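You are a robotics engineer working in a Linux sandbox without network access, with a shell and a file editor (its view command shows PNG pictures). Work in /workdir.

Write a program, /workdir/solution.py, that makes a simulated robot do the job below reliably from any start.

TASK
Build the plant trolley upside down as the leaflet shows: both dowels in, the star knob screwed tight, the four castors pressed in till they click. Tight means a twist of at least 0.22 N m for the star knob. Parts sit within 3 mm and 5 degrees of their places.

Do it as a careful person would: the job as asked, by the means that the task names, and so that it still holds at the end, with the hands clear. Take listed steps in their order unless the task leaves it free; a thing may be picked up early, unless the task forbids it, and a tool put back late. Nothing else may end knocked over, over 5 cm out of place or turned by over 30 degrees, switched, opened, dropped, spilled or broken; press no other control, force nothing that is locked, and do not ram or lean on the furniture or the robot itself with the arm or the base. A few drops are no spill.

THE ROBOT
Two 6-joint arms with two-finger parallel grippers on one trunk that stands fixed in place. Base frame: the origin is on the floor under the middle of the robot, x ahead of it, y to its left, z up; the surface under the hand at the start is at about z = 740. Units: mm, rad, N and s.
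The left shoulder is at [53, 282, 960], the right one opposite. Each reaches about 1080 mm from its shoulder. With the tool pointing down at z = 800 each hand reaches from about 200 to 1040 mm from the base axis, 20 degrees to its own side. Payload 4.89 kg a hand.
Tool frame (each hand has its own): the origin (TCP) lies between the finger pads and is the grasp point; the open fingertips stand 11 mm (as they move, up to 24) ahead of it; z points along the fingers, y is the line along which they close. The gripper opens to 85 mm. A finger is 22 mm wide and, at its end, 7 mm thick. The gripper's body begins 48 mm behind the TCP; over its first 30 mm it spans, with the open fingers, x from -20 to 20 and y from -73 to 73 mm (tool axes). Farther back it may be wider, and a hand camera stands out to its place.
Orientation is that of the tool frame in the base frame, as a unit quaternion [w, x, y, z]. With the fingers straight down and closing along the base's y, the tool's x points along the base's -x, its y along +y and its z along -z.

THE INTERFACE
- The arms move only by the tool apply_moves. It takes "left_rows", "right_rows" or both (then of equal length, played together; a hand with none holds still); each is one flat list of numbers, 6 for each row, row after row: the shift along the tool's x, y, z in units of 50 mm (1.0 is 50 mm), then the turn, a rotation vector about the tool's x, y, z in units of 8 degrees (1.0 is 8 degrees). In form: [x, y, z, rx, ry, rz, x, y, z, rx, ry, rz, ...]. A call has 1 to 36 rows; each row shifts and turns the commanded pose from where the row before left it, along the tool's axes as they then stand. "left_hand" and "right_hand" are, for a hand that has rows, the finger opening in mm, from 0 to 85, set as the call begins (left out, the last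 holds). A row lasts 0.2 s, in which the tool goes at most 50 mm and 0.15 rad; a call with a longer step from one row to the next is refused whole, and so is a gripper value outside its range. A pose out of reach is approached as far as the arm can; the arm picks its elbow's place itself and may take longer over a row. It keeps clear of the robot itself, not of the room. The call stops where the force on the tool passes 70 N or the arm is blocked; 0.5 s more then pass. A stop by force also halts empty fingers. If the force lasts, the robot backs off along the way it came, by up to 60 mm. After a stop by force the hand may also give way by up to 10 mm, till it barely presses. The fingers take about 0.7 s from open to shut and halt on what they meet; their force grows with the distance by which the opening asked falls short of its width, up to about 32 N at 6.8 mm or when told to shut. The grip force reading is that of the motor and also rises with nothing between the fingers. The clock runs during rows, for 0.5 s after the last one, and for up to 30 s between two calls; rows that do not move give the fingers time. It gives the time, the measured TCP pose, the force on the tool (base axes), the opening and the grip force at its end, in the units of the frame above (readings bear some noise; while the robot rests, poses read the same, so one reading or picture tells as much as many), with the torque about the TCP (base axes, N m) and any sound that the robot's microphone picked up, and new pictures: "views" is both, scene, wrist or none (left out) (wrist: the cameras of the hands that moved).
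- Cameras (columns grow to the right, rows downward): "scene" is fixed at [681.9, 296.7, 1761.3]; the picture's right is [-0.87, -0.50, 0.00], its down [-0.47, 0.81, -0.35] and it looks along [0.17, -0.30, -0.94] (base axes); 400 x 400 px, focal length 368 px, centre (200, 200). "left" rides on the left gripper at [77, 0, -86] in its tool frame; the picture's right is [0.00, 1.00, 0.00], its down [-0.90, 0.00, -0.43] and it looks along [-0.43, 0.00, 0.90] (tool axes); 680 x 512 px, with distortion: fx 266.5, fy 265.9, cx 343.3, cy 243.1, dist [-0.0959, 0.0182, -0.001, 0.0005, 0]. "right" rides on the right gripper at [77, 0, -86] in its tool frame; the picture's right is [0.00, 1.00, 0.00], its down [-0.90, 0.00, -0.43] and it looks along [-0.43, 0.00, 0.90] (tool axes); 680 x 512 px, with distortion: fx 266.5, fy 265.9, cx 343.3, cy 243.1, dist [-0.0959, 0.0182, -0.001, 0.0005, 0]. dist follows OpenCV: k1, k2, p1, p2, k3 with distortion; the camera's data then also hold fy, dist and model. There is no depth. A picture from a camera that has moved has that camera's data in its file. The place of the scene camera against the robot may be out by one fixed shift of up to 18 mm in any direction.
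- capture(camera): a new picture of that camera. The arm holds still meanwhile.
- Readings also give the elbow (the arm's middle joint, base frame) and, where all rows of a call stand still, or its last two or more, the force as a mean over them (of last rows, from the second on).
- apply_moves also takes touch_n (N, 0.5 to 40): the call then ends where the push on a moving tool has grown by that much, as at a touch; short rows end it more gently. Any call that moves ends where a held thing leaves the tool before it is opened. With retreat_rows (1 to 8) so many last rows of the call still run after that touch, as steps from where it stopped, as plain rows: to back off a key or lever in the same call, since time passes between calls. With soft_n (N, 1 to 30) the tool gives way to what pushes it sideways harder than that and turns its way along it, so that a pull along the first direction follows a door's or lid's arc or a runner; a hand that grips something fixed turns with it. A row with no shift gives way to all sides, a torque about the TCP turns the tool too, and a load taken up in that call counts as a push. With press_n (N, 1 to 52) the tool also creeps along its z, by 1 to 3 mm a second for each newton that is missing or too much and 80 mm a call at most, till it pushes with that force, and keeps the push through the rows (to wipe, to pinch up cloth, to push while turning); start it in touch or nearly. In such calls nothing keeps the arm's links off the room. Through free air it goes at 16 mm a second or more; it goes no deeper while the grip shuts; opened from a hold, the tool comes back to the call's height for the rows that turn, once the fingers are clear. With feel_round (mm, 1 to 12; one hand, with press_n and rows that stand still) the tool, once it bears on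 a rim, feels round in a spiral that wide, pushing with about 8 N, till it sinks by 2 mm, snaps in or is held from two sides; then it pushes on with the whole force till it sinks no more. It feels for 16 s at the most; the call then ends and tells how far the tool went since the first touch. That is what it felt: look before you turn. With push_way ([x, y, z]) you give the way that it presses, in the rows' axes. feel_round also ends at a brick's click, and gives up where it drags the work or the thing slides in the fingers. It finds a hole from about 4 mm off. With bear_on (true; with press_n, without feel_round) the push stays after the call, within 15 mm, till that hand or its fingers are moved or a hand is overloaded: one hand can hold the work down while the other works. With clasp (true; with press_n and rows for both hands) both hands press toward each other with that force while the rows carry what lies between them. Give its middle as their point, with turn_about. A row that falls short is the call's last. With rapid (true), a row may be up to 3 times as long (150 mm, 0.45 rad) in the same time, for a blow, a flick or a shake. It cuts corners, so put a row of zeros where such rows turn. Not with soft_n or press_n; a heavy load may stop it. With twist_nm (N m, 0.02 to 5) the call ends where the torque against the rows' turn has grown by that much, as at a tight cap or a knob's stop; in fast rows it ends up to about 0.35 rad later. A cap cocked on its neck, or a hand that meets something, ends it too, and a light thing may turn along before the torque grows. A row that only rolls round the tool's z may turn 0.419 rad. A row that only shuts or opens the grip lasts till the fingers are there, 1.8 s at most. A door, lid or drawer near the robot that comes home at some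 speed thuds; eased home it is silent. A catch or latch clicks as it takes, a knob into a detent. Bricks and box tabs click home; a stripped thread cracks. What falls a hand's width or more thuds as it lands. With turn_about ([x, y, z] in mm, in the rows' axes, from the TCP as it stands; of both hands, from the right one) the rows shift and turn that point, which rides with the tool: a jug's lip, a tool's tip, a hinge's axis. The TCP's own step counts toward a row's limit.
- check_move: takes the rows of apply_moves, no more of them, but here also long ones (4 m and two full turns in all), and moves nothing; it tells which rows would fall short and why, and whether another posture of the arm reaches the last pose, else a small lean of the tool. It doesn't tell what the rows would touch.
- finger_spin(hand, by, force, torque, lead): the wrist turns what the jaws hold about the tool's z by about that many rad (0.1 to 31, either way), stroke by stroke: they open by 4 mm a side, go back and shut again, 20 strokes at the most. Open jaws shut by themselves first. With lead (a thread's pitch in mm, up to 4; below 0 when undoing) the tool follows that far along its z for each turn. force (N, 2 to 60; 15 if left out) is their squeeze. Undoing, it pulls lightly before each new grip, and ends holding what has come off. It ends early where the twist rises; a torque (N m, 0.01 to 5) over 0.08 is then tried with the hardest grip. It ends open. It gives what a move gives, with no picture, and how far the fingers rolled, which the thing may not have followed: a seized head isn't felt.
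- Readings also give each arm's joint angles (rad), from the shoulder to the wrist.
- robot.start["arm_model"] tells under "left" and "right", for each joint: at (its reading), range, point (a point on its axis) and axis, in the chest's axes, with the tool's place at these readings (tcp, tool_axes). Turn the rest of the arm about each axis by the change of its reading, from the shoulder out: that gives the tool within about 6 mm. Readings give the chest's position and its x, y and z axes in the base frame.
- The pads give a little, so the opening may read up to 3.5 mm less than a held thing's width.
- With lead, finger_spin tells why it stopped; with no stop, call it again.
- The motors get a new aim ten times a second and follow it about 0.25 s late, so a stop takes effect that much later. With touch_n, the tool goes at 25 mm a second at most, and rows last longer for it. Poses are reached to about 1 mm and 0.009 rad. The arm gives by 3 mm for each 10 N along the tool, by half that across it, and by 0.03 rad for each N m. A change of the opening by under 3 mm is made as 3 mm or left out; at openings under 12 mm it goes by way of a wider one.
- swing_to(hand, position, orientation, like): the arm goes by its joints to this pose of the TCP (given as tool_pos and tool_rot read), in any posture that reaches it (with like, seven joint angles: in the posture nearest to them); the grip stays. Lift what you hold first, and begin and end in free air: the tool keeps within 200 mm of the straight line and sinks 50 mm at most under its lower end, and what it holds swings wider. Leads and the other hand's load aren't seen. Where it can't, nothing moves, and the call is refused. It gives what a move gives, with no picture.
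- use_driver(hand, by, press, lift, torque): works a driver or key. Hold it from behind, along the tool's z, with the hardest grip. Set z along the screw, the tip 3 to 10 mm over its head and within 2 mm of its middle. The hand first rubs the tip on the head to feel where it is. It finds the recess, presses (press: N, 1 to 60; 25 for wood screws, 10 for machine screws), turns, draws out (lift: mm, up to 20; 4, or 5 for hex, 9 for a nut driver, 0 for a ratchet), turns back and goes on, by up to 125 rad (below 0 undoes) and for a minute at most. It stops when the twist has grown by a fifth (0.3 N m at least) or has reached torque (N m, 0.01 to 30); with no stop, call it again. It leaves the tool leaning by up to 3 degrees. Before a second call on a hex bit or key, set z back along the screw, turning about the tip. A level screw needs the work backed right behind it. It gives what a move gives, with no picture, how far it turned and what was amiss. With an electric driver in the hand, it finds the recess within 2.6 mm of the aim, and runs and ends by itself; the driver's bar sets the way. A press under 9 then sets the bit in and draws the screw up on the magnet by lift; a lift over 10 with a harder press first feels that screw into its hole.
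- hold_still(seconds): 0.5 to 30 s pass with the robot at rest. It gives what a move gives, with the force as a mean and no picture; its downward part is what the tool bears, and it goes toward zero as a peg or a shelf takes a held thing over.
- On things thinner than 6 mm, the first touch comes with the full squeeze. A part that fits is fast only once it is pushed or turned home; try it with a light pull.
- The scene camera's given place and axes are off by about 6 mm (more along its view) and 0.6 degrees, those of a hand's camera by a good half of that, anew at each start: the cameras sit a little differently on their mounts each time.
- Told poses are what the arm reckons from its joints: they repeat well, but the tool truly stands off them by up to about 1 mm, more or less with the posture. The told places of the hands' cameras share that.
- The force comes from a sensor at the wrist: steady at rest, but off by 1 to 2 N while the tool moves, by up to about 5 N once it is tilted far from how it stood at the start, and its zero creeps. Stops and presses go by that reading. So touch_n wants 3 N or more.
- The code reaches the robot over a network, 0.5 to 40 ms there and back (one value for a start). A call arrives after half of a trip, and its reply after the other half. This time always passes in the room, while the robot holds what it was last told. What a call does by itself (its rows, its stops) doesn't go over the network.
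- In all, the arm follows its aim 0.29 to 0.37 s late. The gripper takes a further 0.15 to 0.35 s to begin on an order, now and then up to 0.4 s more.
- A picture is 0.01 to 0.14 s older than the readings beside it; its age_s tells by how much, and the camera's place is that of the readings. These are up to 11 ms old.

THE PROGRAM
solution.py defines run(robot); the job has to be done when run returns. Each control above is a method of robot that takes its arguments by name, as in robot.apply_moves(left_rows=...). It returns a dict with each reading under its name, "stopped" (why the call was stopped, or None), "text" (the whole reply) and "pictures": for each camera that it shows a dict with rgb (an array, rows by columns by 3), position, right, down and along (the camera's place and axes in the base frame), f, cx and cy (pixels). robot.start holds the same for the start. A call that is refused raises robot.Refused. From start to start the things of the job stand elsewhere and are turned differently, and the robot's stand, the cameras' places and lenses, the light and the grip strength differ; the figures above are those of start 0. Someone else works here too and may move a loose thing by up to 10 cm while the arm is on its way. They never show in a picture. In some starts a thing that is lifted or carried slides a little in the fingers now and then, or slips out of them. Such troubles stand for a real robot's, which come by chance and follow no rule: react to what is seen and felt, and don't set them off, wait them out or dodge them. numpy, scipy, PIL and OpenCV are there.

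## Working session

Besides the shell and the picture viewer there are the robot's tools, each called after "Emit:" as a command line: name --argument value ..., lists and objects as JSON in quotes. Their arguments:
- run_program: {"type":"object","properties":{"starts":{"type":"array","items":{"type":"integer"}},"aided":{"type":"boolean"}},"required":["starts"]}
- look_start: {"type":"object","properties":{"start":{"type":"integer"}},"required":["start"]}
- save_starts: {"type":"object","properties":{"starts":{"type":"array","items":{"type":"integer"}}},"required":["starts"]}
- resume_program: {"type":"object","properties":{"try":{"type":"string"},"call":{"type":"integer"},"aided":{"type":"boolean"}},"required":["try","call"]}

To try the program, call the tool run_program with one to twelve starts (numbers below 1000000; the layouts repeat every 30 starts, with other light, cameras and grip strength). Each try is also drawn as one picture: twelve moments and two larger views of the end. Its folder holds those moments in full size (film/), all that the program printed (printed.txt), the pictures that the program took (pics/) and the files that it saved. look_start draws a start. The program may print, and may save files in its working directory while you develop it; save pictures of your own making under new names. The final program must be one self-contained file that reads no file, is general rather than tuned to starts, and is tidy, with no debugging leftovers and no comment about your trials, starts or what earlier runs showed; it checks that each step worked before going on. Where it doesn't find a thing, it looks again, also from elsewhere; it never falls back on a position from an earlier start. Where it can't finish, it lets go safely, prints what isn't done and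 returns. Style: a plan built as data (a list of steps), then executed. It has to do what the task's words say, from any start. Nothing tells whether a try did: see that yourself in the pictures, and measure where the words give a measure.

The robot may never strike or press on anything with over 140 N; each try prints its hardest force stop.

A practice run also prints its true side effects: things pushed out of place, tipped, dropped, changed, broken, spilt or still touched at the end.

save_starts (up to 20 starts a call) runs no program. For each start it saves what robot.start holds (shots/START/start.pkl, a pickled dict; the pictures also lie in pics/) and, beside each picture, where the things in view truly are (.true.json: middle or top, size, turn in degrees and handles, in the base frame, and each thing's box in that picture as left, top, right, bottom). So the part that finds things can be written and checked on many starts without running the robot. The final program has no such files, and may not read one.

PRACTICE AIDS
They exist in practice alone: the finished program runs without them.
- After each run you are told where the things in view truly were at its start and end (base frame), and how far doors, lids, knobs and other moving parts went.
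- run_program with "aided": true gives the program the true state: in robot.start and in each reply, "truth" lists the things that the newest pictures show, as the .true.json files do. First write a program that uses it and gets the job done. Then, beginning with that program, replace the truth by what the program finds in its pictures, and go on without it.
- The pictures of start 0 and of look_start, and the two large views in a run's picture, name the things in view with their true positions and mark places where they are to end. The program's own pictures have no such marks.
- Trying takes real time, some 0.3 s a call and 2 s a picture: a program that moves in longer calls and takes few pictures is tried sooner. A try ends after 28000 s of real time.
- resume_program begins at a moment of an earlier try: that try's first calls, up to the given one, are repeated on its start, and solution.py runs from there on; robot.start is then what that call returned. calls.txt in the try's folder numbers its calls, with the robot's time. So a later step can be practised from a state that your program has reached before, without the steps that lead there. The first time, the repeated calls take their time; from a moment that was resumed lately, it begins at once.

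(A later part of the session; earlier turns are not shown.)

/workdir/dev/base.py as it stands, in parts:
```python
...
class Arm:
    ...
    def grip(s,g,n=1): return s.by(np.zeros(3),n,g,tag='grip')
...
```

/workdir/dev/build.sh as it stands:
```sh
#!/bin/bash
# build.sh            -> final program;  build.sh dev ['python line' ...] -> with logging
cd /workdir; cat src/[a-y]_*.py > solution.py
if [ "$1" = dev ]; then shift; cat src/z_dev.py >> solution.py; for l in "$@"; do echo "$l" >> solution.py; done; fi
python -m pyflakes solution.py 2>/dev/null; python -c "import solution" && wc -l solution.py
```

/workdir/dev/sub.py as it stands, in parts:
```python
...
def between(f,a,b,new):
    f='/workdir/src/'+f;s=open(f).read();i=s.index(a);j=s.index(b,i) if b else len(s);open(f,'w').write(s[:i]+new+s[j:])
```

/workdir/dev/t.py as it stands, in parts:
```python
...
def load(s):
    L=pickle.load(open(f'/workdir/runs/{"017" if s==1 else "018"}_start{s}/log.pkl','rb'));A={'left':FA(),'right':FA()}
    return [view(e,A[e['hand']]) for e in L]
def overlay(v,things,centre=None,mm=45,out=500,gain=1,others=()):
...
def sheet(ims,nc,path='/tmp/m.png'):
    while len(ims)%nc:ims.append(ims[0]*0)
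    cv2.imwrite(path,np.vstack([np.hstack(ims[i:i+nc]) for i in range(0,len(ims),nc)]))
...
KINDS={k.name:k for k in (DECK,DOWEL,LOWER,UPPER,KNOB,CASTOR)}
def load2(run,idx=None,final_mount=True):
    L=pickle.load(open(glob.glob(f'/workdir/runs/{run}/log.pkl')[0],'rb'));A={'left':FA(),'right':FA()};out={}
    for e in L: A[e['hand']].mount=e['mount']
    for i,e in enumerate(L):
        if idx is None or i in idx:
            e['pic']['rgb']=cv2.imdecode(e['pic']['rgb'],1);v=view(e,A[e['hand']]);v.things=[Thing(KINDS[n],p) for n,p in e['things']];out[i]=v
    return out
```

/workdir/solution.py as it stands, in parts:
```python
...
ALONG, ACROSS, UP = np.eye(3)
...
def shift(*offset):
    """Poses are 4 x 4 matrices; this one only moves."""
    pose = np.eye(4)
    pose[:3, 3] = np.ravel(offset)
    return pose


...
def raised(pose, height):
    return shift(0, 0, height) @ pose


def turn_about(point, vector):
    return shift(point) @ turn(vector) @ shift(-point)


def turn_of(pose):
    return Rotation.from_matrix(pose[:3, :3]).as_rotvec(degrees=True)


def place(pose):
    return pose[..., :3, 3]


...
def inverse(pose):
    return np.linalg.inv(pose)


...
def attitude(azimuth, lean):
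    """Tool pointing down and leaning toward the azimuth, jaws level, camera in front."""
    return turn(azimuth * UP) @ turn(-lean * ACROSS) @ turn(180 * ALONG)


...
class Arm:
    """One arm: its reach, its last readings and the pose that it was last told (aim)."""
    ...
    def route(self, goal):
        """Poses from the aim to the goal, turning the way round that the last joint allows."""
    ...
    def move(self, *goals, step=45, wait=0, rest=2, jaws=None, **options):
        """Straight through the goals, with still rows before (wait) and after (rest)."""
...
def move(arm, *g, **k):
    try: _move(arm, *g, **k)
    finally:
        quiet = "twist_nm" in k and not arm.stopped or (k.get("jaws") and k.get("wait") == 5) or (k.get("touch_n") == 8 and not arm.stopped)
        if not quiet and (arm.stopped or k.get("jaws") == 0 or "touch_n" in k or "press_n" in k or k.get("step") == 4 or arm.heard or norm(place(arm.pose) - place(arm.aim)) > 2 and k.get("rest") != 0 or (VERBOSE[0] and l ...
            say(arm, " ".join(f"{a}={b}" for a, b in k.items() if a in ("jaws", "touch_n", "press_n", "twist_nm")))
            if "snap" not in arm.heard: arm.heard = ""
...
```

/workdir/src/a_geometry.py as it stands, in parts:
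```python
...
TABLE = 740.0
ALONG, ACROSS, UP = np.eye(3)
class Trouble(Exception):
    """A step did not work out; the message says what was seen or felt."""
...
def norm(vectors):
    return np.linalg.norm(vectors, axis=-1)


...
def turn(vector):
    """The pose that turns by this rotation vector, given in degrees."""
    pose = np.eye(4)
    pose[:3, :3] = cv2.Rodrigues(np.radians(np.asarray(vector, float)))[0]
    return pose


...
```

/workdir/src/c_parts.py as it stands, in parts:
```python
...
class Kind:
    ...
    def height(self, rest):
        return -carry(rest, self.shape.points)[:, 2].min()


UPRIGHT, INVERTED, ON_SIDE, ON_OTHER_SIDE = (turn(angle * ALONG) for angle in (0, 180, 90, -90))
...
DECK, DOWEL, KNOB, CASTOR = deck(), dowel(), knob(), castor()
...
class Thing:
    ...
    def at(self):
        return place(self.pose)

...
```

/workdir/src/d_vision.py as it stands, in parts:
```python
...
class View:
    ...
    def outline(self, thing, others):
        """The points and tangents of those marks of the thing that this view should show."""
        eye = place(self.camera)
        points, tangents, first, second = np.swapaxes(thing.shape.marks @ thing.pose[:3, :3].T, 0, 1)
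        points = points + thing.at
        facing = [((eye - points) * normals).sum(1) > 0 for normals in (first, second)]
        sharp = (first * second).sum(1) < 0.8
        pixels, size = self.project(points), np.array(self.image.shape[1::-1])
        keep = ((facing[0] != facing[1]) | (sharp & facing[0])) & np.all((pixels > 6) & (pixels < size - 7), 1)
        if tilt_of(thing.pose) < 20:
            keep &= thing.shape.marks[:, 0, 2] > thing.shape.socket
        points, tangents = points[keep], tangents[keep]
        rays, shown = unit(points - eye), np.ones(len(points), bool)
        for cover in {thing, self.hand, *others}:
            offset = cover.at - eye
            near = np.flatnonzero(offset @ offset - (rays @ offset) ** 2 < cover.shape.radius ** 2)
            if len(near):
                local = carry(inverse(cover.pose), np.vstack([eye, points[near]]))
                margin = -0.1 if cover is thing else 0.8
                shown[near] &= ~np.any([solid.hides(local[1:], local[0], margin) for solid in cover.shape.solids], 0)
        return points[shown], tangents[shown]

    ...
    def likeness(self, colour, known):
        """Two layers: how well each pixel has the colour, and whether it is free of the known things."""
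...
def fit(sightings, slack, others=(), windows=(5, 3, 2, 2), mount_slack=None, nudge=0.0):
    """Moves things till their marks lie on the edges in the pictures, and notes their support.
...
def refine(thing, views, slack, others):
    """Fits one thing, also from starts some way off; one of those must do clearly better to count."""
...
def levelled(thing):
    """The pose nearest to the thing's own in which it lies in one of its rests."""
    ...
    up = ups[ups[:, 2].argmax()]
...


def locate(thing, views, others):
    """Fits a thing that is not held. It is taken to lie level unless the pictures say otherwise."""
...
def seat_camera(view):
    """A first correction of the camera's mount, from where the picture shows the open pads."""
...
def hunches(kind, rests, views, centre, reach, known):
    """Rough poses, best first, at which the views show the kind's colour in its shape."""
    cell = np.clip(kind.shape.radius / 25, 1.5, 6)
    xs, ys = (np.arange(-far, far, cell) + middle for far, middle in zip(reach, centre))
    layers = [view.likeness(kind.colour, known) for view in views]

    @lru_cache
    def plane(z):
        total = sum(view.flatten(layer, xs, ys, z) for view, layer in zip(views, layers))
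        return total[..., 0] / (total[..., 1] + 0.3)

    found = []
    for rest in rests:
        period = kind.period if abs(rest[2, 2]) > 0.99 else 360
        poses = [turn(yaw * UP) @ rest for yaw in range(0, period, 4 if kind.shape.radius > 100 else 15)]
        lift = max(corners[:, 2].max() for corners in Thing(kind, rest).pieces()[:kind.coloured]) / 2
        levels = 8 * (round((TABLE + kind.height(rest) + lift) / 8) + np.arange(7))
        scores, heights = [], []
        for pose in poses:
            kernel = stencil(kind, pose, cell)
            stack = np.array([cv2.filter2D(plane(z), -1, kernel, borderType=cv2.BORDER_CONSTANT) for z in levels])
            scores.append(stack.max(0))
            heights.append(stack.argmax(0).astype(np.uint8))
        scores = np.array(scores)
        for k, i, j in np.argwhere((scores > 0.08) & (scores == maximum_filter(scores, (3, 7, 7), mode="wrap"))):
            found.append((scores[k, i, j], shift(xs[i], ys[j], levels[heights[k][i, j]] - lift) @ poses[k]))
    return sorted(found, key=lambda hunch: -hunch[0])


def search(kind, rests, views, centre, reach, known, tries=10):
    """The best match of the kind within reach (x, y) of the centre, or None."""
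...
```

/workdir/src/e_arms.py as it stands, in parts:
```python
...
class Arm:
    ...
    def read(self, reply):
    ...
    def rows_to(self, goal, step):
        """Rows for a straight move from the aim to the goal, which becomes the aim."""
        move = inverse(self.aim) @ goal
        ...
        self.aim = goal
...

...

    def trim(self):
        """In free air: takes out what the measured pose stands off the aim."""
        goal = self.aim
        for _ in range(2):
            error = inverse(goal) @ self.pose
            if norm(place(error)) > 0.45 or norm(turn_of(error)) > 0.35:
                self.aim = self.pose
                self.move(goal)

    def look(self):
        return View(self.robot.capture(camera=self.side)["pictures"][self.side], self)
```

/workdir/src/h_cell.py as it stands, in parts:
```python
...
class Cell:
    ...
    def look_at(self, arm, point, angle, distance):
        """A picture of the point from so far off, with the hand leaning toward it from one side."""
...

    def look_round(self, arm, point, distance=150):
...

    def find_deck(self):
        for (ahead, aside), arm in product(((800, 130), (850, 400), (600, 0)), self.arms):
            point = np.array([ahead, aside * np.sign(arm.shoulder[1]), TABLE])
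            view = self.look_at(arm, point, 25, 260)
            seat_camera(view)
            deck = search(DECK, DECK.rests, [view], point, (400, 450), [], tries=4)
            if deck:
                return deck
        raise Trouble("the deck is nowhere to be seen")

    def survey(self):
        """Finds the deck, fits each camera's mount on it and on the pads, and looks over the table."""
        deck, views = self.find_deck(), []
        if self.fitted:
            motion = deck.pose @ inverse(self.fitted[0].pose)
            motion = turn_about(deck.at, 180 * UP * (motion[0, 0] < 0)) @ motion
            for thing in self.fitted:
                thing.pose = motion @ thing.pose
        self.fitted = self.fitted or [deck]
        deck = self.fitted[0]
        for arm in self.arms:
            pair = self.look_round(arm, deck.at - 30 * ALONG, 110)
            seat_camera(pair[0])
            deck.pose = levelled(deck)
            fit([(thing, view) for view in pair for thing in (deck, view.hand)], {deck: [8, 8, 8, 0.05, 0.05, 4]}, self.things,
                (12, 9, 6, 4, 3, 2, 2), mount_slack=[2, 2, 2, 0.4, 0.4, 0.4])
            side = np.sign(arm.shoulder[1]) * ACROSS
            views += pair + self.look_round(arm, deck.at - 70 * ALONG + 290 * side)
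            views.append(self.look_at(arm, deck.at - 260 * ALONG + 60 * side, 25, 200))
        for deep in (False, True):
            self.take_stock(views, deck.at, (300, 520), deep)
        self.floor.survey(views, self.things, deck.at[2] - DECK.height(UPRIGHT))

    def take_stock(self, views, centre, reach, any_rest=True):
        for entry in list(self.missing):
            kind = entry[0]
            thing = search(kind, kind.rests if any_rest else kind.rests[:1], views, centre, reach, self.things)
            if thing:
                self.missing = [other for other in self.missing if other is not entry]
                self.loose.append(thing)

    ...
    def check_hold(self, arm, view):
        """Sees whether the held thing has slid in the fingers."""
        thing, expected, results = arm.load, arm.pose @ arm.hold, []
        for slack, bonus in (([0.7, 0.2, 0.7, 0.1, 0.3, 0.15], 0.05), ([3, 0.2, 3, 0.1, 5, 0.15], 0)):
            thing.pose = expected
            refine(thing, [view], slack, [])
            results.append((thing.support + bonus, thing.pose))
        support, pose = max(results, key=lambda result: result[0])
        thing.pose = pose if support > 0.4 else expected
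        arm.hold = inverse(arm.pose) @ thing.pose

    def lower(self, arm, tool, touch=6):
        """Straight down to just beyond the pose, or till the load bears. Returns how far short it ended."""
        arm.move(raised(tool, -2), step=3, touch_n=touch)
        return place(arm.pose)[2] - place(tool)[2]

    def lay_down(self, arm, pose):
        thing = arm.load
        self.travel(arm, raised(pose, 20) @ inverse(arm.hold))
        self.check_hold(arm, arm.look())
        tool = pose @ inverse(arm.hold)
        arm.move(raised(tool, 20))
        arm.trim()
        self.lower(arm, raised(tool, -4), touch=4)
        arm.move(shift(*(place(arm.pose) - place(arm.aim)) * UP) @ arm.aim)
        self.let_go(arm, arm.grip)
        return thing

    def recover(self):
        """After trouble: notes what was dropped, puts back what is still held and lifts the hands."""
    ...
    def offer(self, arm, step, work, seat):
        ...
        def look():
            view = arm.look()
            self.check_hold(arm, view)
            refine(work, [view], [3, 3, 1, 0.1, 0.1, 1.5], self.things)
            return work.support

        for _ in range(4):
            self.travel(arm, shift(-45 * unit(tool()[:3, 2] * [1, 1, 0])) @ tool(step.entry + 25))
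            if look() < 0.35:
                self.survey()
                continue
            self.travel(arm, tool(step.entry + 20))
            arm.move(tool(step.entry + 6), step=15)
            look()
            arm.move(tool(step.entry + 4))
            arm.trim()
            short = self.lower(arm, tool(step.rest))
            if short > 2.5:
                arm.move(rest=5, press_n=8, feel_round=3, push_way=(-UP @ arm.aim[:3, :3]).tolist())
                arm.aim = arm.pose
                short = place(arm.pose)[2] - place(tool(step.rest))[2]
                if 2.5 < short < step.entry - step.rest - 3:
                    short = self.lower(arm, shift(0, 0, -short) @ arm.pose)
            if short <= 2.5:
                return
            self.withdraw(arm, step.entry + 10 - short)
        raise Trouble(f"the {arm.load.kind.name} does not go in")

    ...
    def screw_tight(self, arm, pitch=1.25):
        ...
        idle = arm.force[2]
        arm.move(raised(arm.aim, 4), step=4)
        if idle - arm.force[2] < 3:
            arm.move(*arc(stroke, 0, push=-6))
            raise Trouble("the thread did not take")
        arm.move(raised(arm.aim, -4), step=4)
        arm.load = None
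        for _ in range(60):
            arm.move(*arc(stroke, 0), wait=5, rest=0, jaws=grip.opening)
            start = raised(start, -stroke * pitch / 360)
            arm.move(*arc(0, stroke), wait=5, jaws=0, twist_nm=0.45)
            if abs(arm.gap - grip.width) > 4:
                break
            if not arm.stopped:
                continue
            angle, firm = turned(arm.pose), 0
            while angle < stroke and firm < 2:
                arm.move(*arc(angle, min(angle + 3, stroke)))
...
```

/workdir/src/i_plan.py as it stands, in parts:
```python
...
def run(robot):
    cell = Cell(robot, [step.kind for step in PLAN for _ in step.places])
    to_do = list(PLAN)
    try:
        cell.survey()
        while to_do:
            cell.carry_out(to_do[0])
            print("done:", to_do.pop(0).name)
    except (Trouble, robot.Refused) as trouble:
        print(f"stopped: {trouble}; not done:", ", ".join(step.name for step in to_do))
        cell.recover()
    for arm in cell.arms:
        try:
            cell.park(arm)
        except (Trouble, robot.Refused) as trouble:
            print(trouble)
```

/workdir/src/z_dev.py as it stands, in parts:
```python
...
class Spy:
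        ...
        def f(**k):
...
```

```bash
cd /workdir; sed -n '179,184p;232,237p' runs/021_start10/calls.txt | cut -c1-420; grep "jaws=85\|jaws=None" runs/021_start10/printed.txt | head -12 | cut -c1-170; sed -n 1,40p dev/e7.py; grep -n "def go" -A22 dev/base.py
```

```text
179 346.9 s apply_moves
180 351.2 s apply_moves
181 355.7 s apply_moves
182 359.9 s apply_moves
183 363.6 s apply_moves
184 367.9 s apply_moves
232 579.7 s apply_moves
233 584.0 s apply_moves
234 588.3 s apply_moves
235 592.6 s apply_moves
236 596.0 s apply_moves
237 597.5 s apply_moves
  [67 156s] l jaws=None p[916.1  93.7 828.5] e[0. 0. 0.] er[ 0. -0. -0.] F[ 0.6 -0.4 -0.9] gap 0.0 spare 129 roll 153 stopped in row 6 (left hand): the held thing left th
  [267 677s] r jaws=85 p[ 795.9 -279.6  924.3] e[0.1 1.4 1.6] er[ 0.6 -0.  -0.1] F[ 0.6 -1.   1.6] gap 85.0 spare 252 roll 150  
  [289 734s] r jaws=85 p[845.4  48.8 891.7] e[0.5 1.7 2. ] er[ 0.3  0.  -0.1] F[ 0.7 -0.3  1.8] gap 85.0 spare 97 roll 152  
  [291 736s] r jaws=85 p[844.2  65.8 858.3] e[0.6 1.8 2.5] er[ 0.3 -0.2 -0.1] F[ 1.3 -2.2  1.1] gap 85.0 spare 9 roll 100  
  [293 742s] r jaws=85 p[ 792.  -207.3  923.9] e[0.  1.5 1.8] er[ 0.4 -0.1 -0.1] F[ 0.2 -0.4  1.4] gap 85.0 spare 240 roll 150  
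  [295 744s] r jaws=85 p[ 862.  -165.8  890.4] e[0.3 1.5 2.2] er[ 0.4  0.1 -0.2] F[ 0.2 -1.9 -0.2] gap 85.0 spare 75 roll 96  
  [297 748s] r jaws=85 p[589.  -13.2 933.9] e[0.9 2.  3.3] er[ 0.2 -0.3 -0.2] F[ 0.9 -0.4  1.4] gap 85.0 spare 328 roll 148  
  [313 798s] r jaws=85 p[845.7  49.  891.9] e[0.9 1.8 2.5] er[0.  0.2 0. ] F[ 0.8 -1.1  2.2] gap 85.0 spare 96 roll 152  
  [315 801s] r jaws=85 p[844.6  65.4 857.7] e[1.1 1.4 2.2] er[ 0.3 -0.   0.2] F[ 0.7 -1.5  0.9] gap 85.0 spare 9 roll 100  
  [317 806s] r jaws=85 p[ 792.6 -207.3  924.1] e[0.6 1.5 1.9] er[ 0.4 -0.1 -0.2] F[ 0.8 -0.5  1.4] gap 85.0 spare 239 roll 150  
  [319 809s] r jaws=85 p[ 862.4 -165.6  889.9] e[0.8 1.7 1.6] er[0.3 0.1 0. ] F[ 0.2 -2.1  0.4] gap 85.0 spare 76 roll 96  
  [321 812s] r jaws=85 p[589.2 -13.4 932.9] e[1.1 1.8 2.2] er[-0.1 -0.3  0. ] F[ 0.9 -0.5  1.6] gap 85.0 spare 328 roll 148  
def run(robot):
    L,Rr,log=setup(robot)
    try:
        c=np.array([964.5,40,810]);z0=L.p[2]
        L.turn(c,-60)
        L.by(4*UP,2,still=2)
        L.by(3*UP,2,still=2)
        L.by(-3*UP,2,still=2)
        L.grip(54,2);L.shot('first')
        L.turn(c,60);L.by(0*UP,still=1)
        for k in range(30):
            L.grip(0)
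            o=L.turn(c,-60,dz=-0.2,n=10,twist_nm=0.2)
            if o['stopped']:break
            L.turn(c,60,grip=54,lead=4)
        L.hold(.5)
        L.shot('end')
    finally:
        pickle.dump(log,open('log.pkl','wb'))
44:    def go(s,p,R=None,grip=None,step=45,ang=0.14,n=None,still=0,fine=0,**k):
45-        p=np.array(p,float);R=s.aimR if R is None else R;s.aimR=R
46-        if s.lost: s.cp,s.cR=s.p.copy(),s.R.copy();s.lost=False
47-        for it in range(1+fine):
48-            if it: s.cp=p+.7*(s.p-p);s.cR=rv(.7*vr(s.R@R.T))@R
49-            rows=s.rows(p,R,step,ang,n)+[np.zeros(6)]*(2 if fine else still)
50-            for i in range(0,len(rows),36):
51-                o=s.call(rows[i:i+36],grip,**k)
52-                if o['stopped']:s.lost=True;break
53-            s.cp,s.cR=p,R;s.say('go')
54-            if o['stopped'] or np.linalg.norm(s.p-p)<.35 and np.linalg.norm(vr(s.R@R.T))<.004:break
55-        return o
56-    def glide(s,p,R,q6):
57-        p=np.array(p,float);q0=np.array(s.m['at']);q0[6]=q6;q1=s.ik(p,R,q0);qa=s.ik(s.p,s.R,s.q)
58-        if s.lost: s.cp,s.cR=s.p.copy(),s.R.copy();s.lost=False
59-        n=int(np.abs(q1-qa)[IDX].dot([22,20,12,7.5,7.5,7.5]))+1;rows=[]
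60-        for i in range(1,n+1):
61-            a,B=s.fk(qa+(q1-qa)*i/n)[:2];B=Rot.from_matrix(B).as_matrix()
62-            if i==n:a,B=p,R
63-            rows+=s.rows(a,B);s.cp,s.cR=a,B
64-        for i in range(0,len(rows),36):s.call(rows[i:i+36])
65-        s.aimR=R;s.say('glide')
66-    def turn(s,c,deg,dz=0,n=8,grip=None,lead=0,**k):
```

```bash
cd /workdir; cat src/[a-e]_*.py > solution.py; cat >> solution.py <<'EOF'
import pickle
np.set_printoptions(precision=2, suppress=True, linewidth=220)
def run(robot):
    log=[]
    class S:
        start=robot.start
        def apply_moves(s,**k):
            o=robot.apply_moves(**k);log.append((k,o['left_tool_pos'],o['left_tool_rot']));return o
    a=Arm(S(),'left');log.append((None,robot.start['left_tool_pos'],robot.start['left_tool_rot']))
    axis=np.array([900,80,900.]);start=shift(axis+[-9,4,15])@attitude(-27,45)
    a.move(*a.route(start))
    def arc(first,last): return [raised(turn_about(axis,-g*UP)@start,-g*1.25/360) for g in np.linspace(first,last,9)[1:]]
    for k in range(8):
        a.move(*arc(0,60),jaws=0,wait=5,**({'twist_nm':.45} if k>3 else {}));print(place(a.pose)-place(a.aim),turn_of(a.pose@inverse(a.aim)))
        a.move(*arc(60,0),wait=5,rest=0,jaws=56);print('   ',place(a.pose)-place(a.aim))
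    for k in range(3):
        a.move(*[raised(a.aim,.1*i) for i in range(1,31)]);print('small',place(a.pose)-place(a.aim))
    pickle.dump(log,open('log.pkl','wb'))
EOF
```

```text
(no output)
```

Emit:
run_program --starts '[10]' --aided true

```text
start 10: the program ran to its end; ended at 96 s after 20 calls; force stops 0; side effects: none; picture: runs/022_start10/film.png
truly, at the start (base frame, mm): lower batten middle [935.0, 302.0, 774.0], turned 0.0 degrees; upper batten middle [935.0, 388.0, 774.0], turned 0.0 degrees; locating dowel middle [840.0, 230.0, 768.0], turned -90.0 degrees; locating dowel middle [900.0, 230.0, 768.0], turned -90.0 degrees; star knob middle [850.0, -130.0, 766.0], turned 0.0 degrees; stem castor middle [845.0, -224.0, 790.0], turned -90.0 degrees; stem castor middle [845.0, -309.0, 790.0], turned -90.0 degrees; stem castor middle [925.0, -224.0, 790.0], turned -90.0 degrees; stem castor middle [925.0, -309.0, 790.0], turned -90.0 degrees; seat cover middle [962.0, -519.0, 798.0], its own corners [[832.0, -636.0, 799.0], [1080.0, -641.0, 799.0], [1087.0, -409.0, 799.0], [839.0, -404.0, 799.0]], 100% lying open; stool seat board middle [960.0, -520.0, 789.0], turned 0.0 degrees
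truly, at the end (base frame, mm): lower batten middle [935.0, 302.0, 774.0], turned 0.0 degrees; upper batten middle [935.0, 388.0, 774.0], turned 0.0 degrees; locating dowel middle [840.0, 230.0, 768.0], turned -90.0 degrees; locating dowel middle [900.0, 230.0, 768.0], turned -90.0 degrees; star knob middle [850.0, -130.0, 766.0], turned 0.0 degrees; stem castor middle [845.0, -224.0, 790.0], turned -90.0 degrees; stem castor middle [845.0, -309.0, 790.0], turned -90.0 degrees; stem castor middle [925.0, -224.0, 790.0], turned -90.0 degrees; stem castor middle [925.0, -309.0, 790.0], turned -90.0 degrees; trolley deck middle [965.0, 40.0, 776.0], turned -90.0 degrees; trolley kit board middle [965.0, 40.0, 756.0], turned -90.0 degrees; seat cover middle [962.0, -519.0, 798.0], its own corners [[832.0, -636.0, 799.0], [1080.0, -641.0, 799.0], [1087.0, -409.0, 799.0], [839.0, -404.0, 799.0]], 100% lying open; stool seat board middle [960.0, -520.0, 789.0], turned 0.0 degrees; trolley leaflet middle [1271.0, -11.0, 873.0], turned -89.0 degrees
[-0.06 -0.59  0.41] [ 0.11 -0.11  0.12]
    [-0.1  0.3  0.7]
[-0.66  0.21  0.51] [0.18 0.03 0.24]
    [-0.3  0.3  0.8]
[-0.36  0.21  0.71] [ 0.11 -0.11  0.12]
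    [-0.6 -0.1  0.5]
[-0.66  0.31  0.41] [ 0.18 -0.12  0.3 ]
    [-0.6  0.3  0.7]
[-1.26  0.51  0.51] [ 0.07 -0.08  0.19]
    [-0.9  0.9  1.2]
[-1.36  0.81  0.61] [ 0.18 -0.09 -0.06]
    [-1.3  1.3  0.7]
[-0.86  0.71  0.41] [ 0.18 -0.18  0.15]
    [-1.3 -0.3  0. ]
[-1.56  0.51  0.51] [ 0.08 -0.23  0.25]
    [-0.9  0.3  0.3]
small [-1.   0.4  1.5]
small [-1.   0.5  2.4]
small [-0.8  0.6  3.7]
```

```bash
cd /workdir; cat > dev/q.py <<'EOF'
exec(open('/workdir/dev/t.py').read())
log=pickle.load(open('runs/022_start10/log.pkl','rb'))
def P(p,q):
    T=shift(p);T[:3,:3]=Rotation.from_quat(np.roll(q,-1)).as_matrix();return T
def sim(f):
    T=P(*log[0][1:]);E=[]
    for k,p,q in log[1:]:
        for r in np.reshape(k['left_rows'],(-1,6)): T=f(T,r)
        E.append(np.r_[p-place(T),turn_of(P(p,q)@inverse(T))])
    return np.array(E)
def rq(x,q): return np.round(x/q)*q if q else x
res=[]
for qs in(0,.01,.05,.1,.2,.5):
  for qr in(0,.0057296,.008,.057296,.08,.1,.01):
    E=sim(lambda T,r:T@shift(rq(r[:3]*50,qs))@turn(rq(r[3:]*8,qr)));res.append((np.sqrt((E[:,:3]**2).mean()),np.sqrt((E[:,3:]**2).mean()),'tool',qs,qr))
    def g(T,r):
        T=T@shift(r[:3]*50)@turn(rq(r[3:]*8,qr));T[:3,3]=rq(T[:3,3],qs);return T
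    E=sim(g);res.append((np.sqrt((E[:,:3]**2).mean()),np.sqrt((E[:,3:]**2).mean()),'base',qs,qr))
for r in sorted(res)[:10]:print(r)
print(sim(lambda T,r:T@shift(r[:3]*50)@turn(r[3:]*8))[-8:])
EOF
python dev/q.py
```

```text
(np.float64(0.38889479742555005), np.float64(0.4939275961871931), 'tool', 0.1, 0.08)
(np.float64(0.49123717768688885), np.float64(0.15528659170807033), 'tool', 0.1, 0)
(np.float64(0.4912474701904254), np.float64(0.1673018534356606), 'tool', 0.1, 0.0057296)
(np.float64(0.49174911407229305), np.float64(0.15065348975717105), 'tool', 0.1, 0.01)
(np.float64(0.4995743695066987), np.float64(0.15293927592937545), 'tool', 0.1, 0.008)
(np.float64(0.6937871344445622), np.float64(0.42408748010638303), 'tool', 0.1, 0.1)
(np.float64(0.7335735252616493), np.float64(0.33979204562211324), 'tool', 0.1, 0.057296)
(np.float64(0.8062257748298264), np.float64(0.15065348975717105), 'base', 0.1, 0.01)
(np.float64(0.8062257748298264), np.float64(0.15293927592937545), 'base', 0.1, 0.008)
(np.float64(0.8062257748298264), np.float64(0.15528659170807033), 'base', 0.1, 0)
[[-1.3   1.3   0.7  -0.18 -0.22 -0.22]
 [-0.86  0.71  0.41  0.18 -0.18  0.15]
 [-1.3  -0.3   0.   -0.08 -0.36  0.08]
 [-1.56  0.51  0.51  0.08 -0.23  0.25]
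 [-0.9   0.3   0.3   0.07 -0.13 -0.12]
 [-1.    0.4   1.5   0.09 -0.03 -0.13]
 [-1.    0.5   2.4   0.09 -0.03 -0.13]
 [-0.8   0.6   3.7   0.09 -0.03 -0.13]]
```

```bash
cd /workdir; cat >> dev/q.py <<'EOF'
print(sim(lambda T,r:T@shift(rq(r[:3]*50,.1))@turn(r[3:]*8)))
print(np.reshape(log[2][0]['left_rows'],(-1,6))[5]*[50,50,50,8,8,8],np.reshape(log[3][0]['left_rows'],(-1,6))[5]*[50,50,50,8,8,8])
EOF
python dev/q.py | tail -22
```

```text
 [-0.8   0.6   3.7   0.09 -0.03 -0.13]]
[[-0.12 -0.35  0.49 -0.16 -0.23  0.03]
 [ 0.12 -0.69  0.29  0.11 -0.11  0.12]
 [ 0.26  0.21  0.79 -0.08 -0.09 -0.06]
 [-0.3  -0.04  0.39  0.18  0.03  0.24]
 [ 0.24  0.06  0.89 -0.26  0.06 -0.16]
 [ 0.18 -0.19  0.59  0.11 -0.11  0.12]
 [ 0.12 -0.49  0.59 -0.24 -0.32 -0.11]
 [ 0.06 -0.23  0.29  0.18 -0.12  0.3 ]
 [ 0.3  -0.23  0.79 -0.04 -0.21  0.09]
 [-0.36 -0.18  0.39  0.07 -0.08  0.19]
 [ 0.18  0.22  1.29 -0.16  0.03 -0.11]
 [-0.28 -0.03  0.49  0.18 -0.09 -0.06]
 [-0.04  0.47  0.79 -0.18 -0.22 -0.22]
 [ 0.4  -0.27  0.29  0.18 -0.18  0.15]
 [ 0.14 -1.27  0.09 -0.08 -0.36  0.08]
 [-0.12 -0.62  0.39  0.08 -0.23  0.25]
 [ 0.72 -0.82  0.39  0.07 -0.13 -0.12]
 [ 0.62 -0.72  0.34  0.09 -0.03 -0.13]
 [ 0.62 -0.62  0.    0.09 -0.03 -0.13]
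 [ 0.82 -0.52  0.06  0.09 -0.03 -0.13]]
[-0.01 -1.29  0.03 -5.3   0.    5.3 ] [ 0.13  1.28  0.09  5.3   0.   -5.3 ]
```

```bash
cd /workdir; python - <<'EOF'
from dev.sub import *
between('e_arms.py',"    def rows_to(","    def move(",'''    def rows_to(self, goal, step):
        """Rows for a straight move of the aim to the goal. They are rounded as the robot would round them."""
        start, move = self.aim, inverse(self.aim) @ goal
        way, swing, rows = place(move), turn_of(move), []
        for share in np.linspace(0, 1, 2 + int(max(norm(way) / step, norm(swing) / 8) * 0.98))[1:]:
            row = inverse(self.aim) @ start @ shift(share * way) @ turn(share * swing)
            row = np.r_[place(row), turn_of(row)].round(1)
            self.aim = self.aim @ shift(row[:3]) @ turn(row[3:])
            rows.append(row / [50, 50, 50, 8, 8, 8])
        return rows

''')
EOF
cat > dev/q.py <<'EOF'
exec(open('/workdir/dev/t.py').read())
V=load2('021_start10',[13,14,23,24,35,41]);ims=[]
for i,v in V.items():
    v.arm.mount=v.e['mount'];n,h=v.e['load'];t=Thing(KINDS[n],v.hand.pose@h)
    ims.append(overlay(v,[t,v.hand],t.at,32 if i!=35 else 130,440))
sheet(ims,3)
EOF
rm -f /tmp/m.png; python dev/q.py
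```

```text
(no output)
```

View /tmp/m.png

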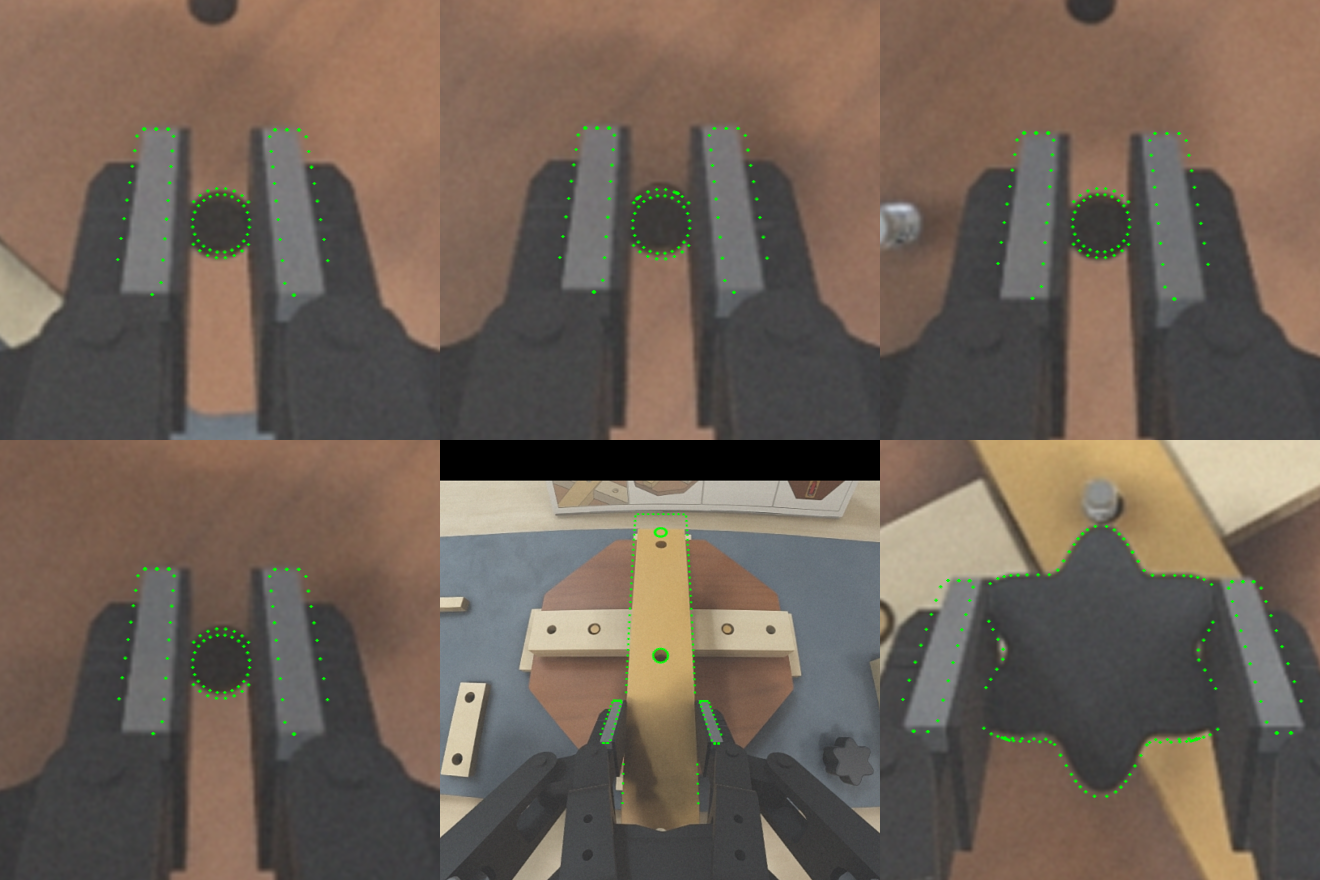

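```bash
cd /workdir; head -3 runs/021_start10/printed.txt; python - <<'EOF'
from dev.sub import *
sub('d_vision.py',"sharp = (first * second).sum(1) < 0.8","sharp = (first * second).sum(1) < 0.6")
sub('d_vision.py',"""    layers = [view.likeness(kind.colour, known) for view in views]
""","""    alike = [thing for thing in known if norm(np.subtract(thing.kind.colour, kind.colour)) < 55]
    layers = [view.likeness(kind.colour, alike) for view in views]
""")
between('h_cell.py',"    def find_deck(","    def take_stock(",'''    def find_deck(self):
        """Its pose, roughly. Of the octagon's eight ways round, the holes or the last pose tell the right one."""
        for (ahead, aside), arm in product(((800, 130), (850, 400), (600, 0)), self.arms):
            point = np.array([ahead, aside * np.sign(arm.shoulder[1]), TABLE])
            view = self.look_at(arm, point, 25, 260)
            if not self.fitted:
                seat_camera(view)
            found = search(DECK, DECK.rests, [view], point, (400, 450), [], tries=4)
            if found:
                decks = [Thing(DECK, levelled(found) @ turn(yaw * UP)) for yaw in range(0, 360, 45)]
                if self.fitted:
                    return max(decks, key=lambda deck: deck.pose[:3, 0] @ self.fitted[0].pose[:3, 0])
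                for deck in decks:
                    fit([(deck, view)], {deck: [4, 4, 4, 0.05, 0.05, 2]})
                return max(decks, key=lambda deck: deck.support)
        raise Trouble("the deck is nowhere to be seen")

    def calibrate(self):
        """Finds the deck, and fits each camera's mount on it and on the pads."""
        deck = self.find_deck()
        self.fitted = [deck]
        for arm in self.arms:
            views = self.look_round(arm, deck.at - 30 * ALONG, 110)
            seat_camera(views[0])
            fit([(thing, view) for view in views for thing in (deck, view.hand)], {deck: [8, 8, 8, 0.05, 0.05, 4]},
                windows=(12, 9, 6, 4, 3, 2, 2), mount_slack=[2, 2, 2, 0.4, 0.4, 0.4])
            if deck.support < 0.5:
                raise Trouble(f"the {arm.side} camera does not show the deck clearly")

    def follow_deck(self):
        """Finds the deck anew. What is fitted has moved with it."""
        deck = self.find_deck()
        locate(deck, self.look_round(min(self.arms, key=lambda arm: arm.load is not None), deck.at - 30 * ALONG), [])
        motion = deck.pose @ inverse(self.fitted[0].pose)
        for thing in self.fitted:
            thing.pose = motion @ thing.pose

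    def survey(self):
        """Looks over the table for the missing parts, and maps it."""
        deck, views = self.fitted[0], []
        for arm in reversed(self.arms):
            side = np.sign(arm.shoulder[1]) * ACROSS
            views.append(self.look_at(arm, deck.at + 40 * ALONG + 100 * side, 45, 170))
            views += self.look_round(arm, deck.at - 70 * ALONG + 290 * side)
            views.append(self.look_at(arm, deck.at - 260 * ALONG + 60 * side, 25, 200))
        for any_rest in (False, True):
            self.take_stock(views, deck.at, (300, 520), any_rest)
        self.floor.survey(views, self.things, deck.at[2] - DECK.height(UPRIGHT))

''')
sub('h_cell.py',"""            if look() < 0.35:
                self.survey()""","""            if look() < 0.35:
                self.follow_deck()""")
between('h_cell.py',"        thing, expected, results = arm.load","    def lower(",'''        thing = arm.load
        steady = Thing(thing.kind, arm.pose @ arm.hold)
        for _ in range(2):
            refine(thing, [view], [4, 0.2, 4, 0.1, 5, 0.15], [])
        slid, support = thing.pose, thing.support
        thing.pose = steady.pose
        refine(thing, [view], [0.5, 0.2, 0.5, 0.1, 0.3, 0.15], [])
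        if support > max(thing.support + 0.06, 0.4):
            thing.pose, thing.support = slid, support
        arm.hold = inverse(arm.pose) @ thing.pose

''')
sub('h_cell.py',"        steady = Thing(thing.kind, arm.pose @ arm.hold)\n","")
sub('h_cell.py',"thing.pose = steady.pose","thing.pose = arm.pose @ arm.hold")
sub('h_cell.py',"if short > 2.5:","if short > 4.5:")
sub('h_cell.py',"if 2.5 < short <","if 4.5 < short <")
sub('h_cell.py',"if short <= 2.5:","if short <= 4.5:")
sub('h_cell.py',"""            arm.move(*arc(stroke, 0), wait=5, rest=0, jaws=grip.opening)
""","""            arm.move(*arc(stroke, 0), wait=5, jaws=grip.opening)
            arm.trim(1.2)
""")
between('e_arms.py',"    def trim(","    def look(",'''    def trim(self, allowed=0.45):
        """In free air: takes out what the measured pose stands off the aim, if it is more mm or degrees than allowed."""
        goal = self.aim
        for _ in range(2):
            error = inverse(goal) @ self.pose
            if max(norm(place(error)), 1.3 * norm(turn_of(error))) > allowed:
                self.aim = self.pose
                self.move(goal)

''')
sub('i_plan.py',"        cell.survey()\n","        cell.calibrate()\n        cell.survey()\n")
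EOF
dev/build.sh dev
```

```text
  mount left [-0.71, 1.19, 2.67, -0.12, -0.22, -0.28]
  mount right [1.35, 3.43, 3.93, 0.14, 0.03, 0.19]
  found deck [965.1  38.9 768.6] 90.0 0.0 0.89
1317 solution.py
```

Emit:
run_program --starts '[10]' --aided true

```text
start 10: the program ran to its end; ended at 2341 s after 1047 calls; force stops 0; side effects: none; picture: runs/023_start10/film.png
truly, at the start (base frame, mm): lower batten middle [935.0, 302.0, 774.0], turned 0.0 degrees; upper batten middle [935.0, 388.0, 774.0], turned 0.0 degrees; locating dowel middle [840.0, 230.0, 768.0], turned -90.0 degrees; locating dowel middle [900.0, 230.0, 768.0], turned -90.0 degrees; star knob middle [850.0, -130.0, 766.0], turned 0.0 degrees; stem castor middle [845.0, -224.0, 790.0], turned -90.0 degrees; stem castor middle [845.0, -309.0, 790.0], turned -90.0 degrees; stem castor middle [925.0, -224.0, 790.0], turned -90.0 degrees; stem castor middle [925.0, -309.0, 790.0], turned -90.0 degrees; seat cover middle [962.0, -519.0, 798.0], its own corners [[832.0, -636.0, 799.0], [1080.0, -641.0, 799.0], [1087.0, -409.0, 799.0], [839.0, -404.0, 799.0]], 100% lying open; stool seat board middle [960.0, -520.0, 789.0], turned 0.0 degrees
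truly, at the end (base frame, mm): lower batten middle [965.0, 40.0, 779.0], turned -92.0 degrees; upper batten middle [965.0, 39.0, 779.0], turned -3.0 degrees; star knob middle [965.0, 40.0, 799.0], turned -13.0 degrees; stem castor middle [774.0, 79.0, 753.0], turned 37.0 degrees; stem castor middle [845.0, -309.0, 790.0], turned -91.0 degrees; stem castor middle [925.0, -224.0, 790.0], turned -90.0 degrees; stem castor middle [925.0, -309.0, 790.0], turned -90.0 degrees; seat cover middle [962.0, -519.0, 798.0], its own corners [[832.0, -636.0, 799.0], [1080.0, -641.0, 799.0], [1087.0, -409.0, 799.0], [839.0, -404.0, 799.0]], 100% lying open; stool seat board middle [960.0, -520.0, 789.0], turned 0.0 degrees
truly, parts that move: island right top drawer slides from 0 (shut) to 351 (open) mm: 0 at the start, 0 to 0 on the way, 0 at the end
5.4] e[ 0.3  1.2 -5.3] er[-0.   0.3  0.1] F[-2.  -3.1 -2.9] gap 39.8 spare 10 roll 173  
  [1026 2299s] l jaws=None p[1021.    64.5  858. ] e[ 0.4  0.6 -4.7] er[0.1 0.5 0.1] F[-1.2 -3.8 -2.3] gap 39.8 spare 57 roll 173  
  v187 hold d[-0.1 -0.4  0.3  0.   0.  -0. ] castor at [1036.1   56.6  855.2] yaw -117.7 tilt 0.5 sup 0.67 | err [ 0.1  0.6 -0.9] true yaw -118.0 tilt 2
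  v187 work d[ 0.  0. -0.] upper batten at [964.2  40.3 780.1] yaw -2.7 tilt 0.1 sup 0.75 | err [-0.8  1.3  1.1] true yaw -3.0 tilt 0
  [1028 2301s] l jaws=None p[1059.8   43.8  852.6] e[-0.1  0.9 -5.2] er[ 0.1  0.5 -0. ] F[-1.2 -2.9 -2.3] gap 39.8 spare 13 roll 173  
  [1029 2302s] l  p[1059.9   44.   839. ] e[-0.   1.1 -4.7] er[ 0.1  0.5 -0. ] F[-1.2 -2.8 -2. ] gap 39.8 spare 11 roll 173  
  v188 hold d[-0.   0.4 -0.1 -0.  -0.  -0. ] castor at [1074.7   35.8  836.2] yaw -117.8 tilt 0.6 sup 0.69 | err [ 0.7 -0.2 -0.9] true yaw -118.0 tilt 2
  v188 work d[ 0.1 -0.5 -0. ] upper batten at [964.3  39.8 780.1] yaw -2.6 tilt 0.1 sup 0.81 | err [-0.7  0.8  1.1] true yaw -3.0 tilt 0
  [1031 2304s] l  p[1059.8   43.9  836.8] e[-0.5  1.  -4.9] er[ 0.1  0.6 -0.1] F[-1.7 -3.1 -1.6] gap 39.8 spare 10 roll 173  
  [1034 2309s] l touch_n=6 p[1061.2   42.5  842.5] e[ 0.8 -0.4 18.8] er[-0.3 -1.3 -0. ] F[-1.4 -3.7 -2.8] gap 39.8 spare 8 roll 174  
  [1035 2310s] l press_n=8 p[1062.9   42.3  845.3] e[0. 0. 0.] er[0. 0. 0.] F[-1.4 -3.  -2.5] gap 39.8 spare 6 roll 174 stopped in row 4 (left hand): the arm was blocked (forearm on somethin 
  [1036 2312s] l  p[1059.5   44.4  845.2] e[ 0.3  0.7 -5.5] er[ 0.1  0.2 -0. ] F[-1.  -3.  -1.7] gap 39.8 spare 10 roll 174  
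press in the castors: the castor does not go in
  [1037 2313s] l  p[1060.1   44.7  870.1] e[ 0.6  0.3 -5.1] er[-0.1  0.5 -0.1] F[-1.2 -2.6 -2.7] gap 39.8 spare 14 roll 174  
  [1038 2321s] l jaws=None p[765.9  95.  785.4] e[ 0.2  1.2 -3.5] er[-0.   0.6  0.1] F[ 1.5 -0.2 -1.6] gap 39.8 spare 234 roll -41  
  v189 hold d[ 0.4  0.1 -0.1  0.   0.  -0. ] castor at [768.2  92.5 768.6] yaw 36.4 tilt 94.3 sup 0.61 | err [ 1.2  0.6 -0.4] true yaw 38.0 tilt 96
  [1040 2322s] l  p[766.2  94.2 785.8] e[ 0.2  0.8 -3.2] er[-0.   0.6  0.1] F[ 1.1 -0.3 -0.9] gap 39.8 spare 233 roll -41  
  [1043 2328s] l touch_n=4 p[766.4  93.6 769.2] e[0. 0. 0.] er[ 0. -0.  0.] F[ 0.4 -1.   0.1] gap 39.8 spare 236 roll -41 stopped in row 9 (left hand): the force on the tool changed by as much 
stopped: it failed too often; not done: press in the castors
calls 1047 views 190 cpu 153
```

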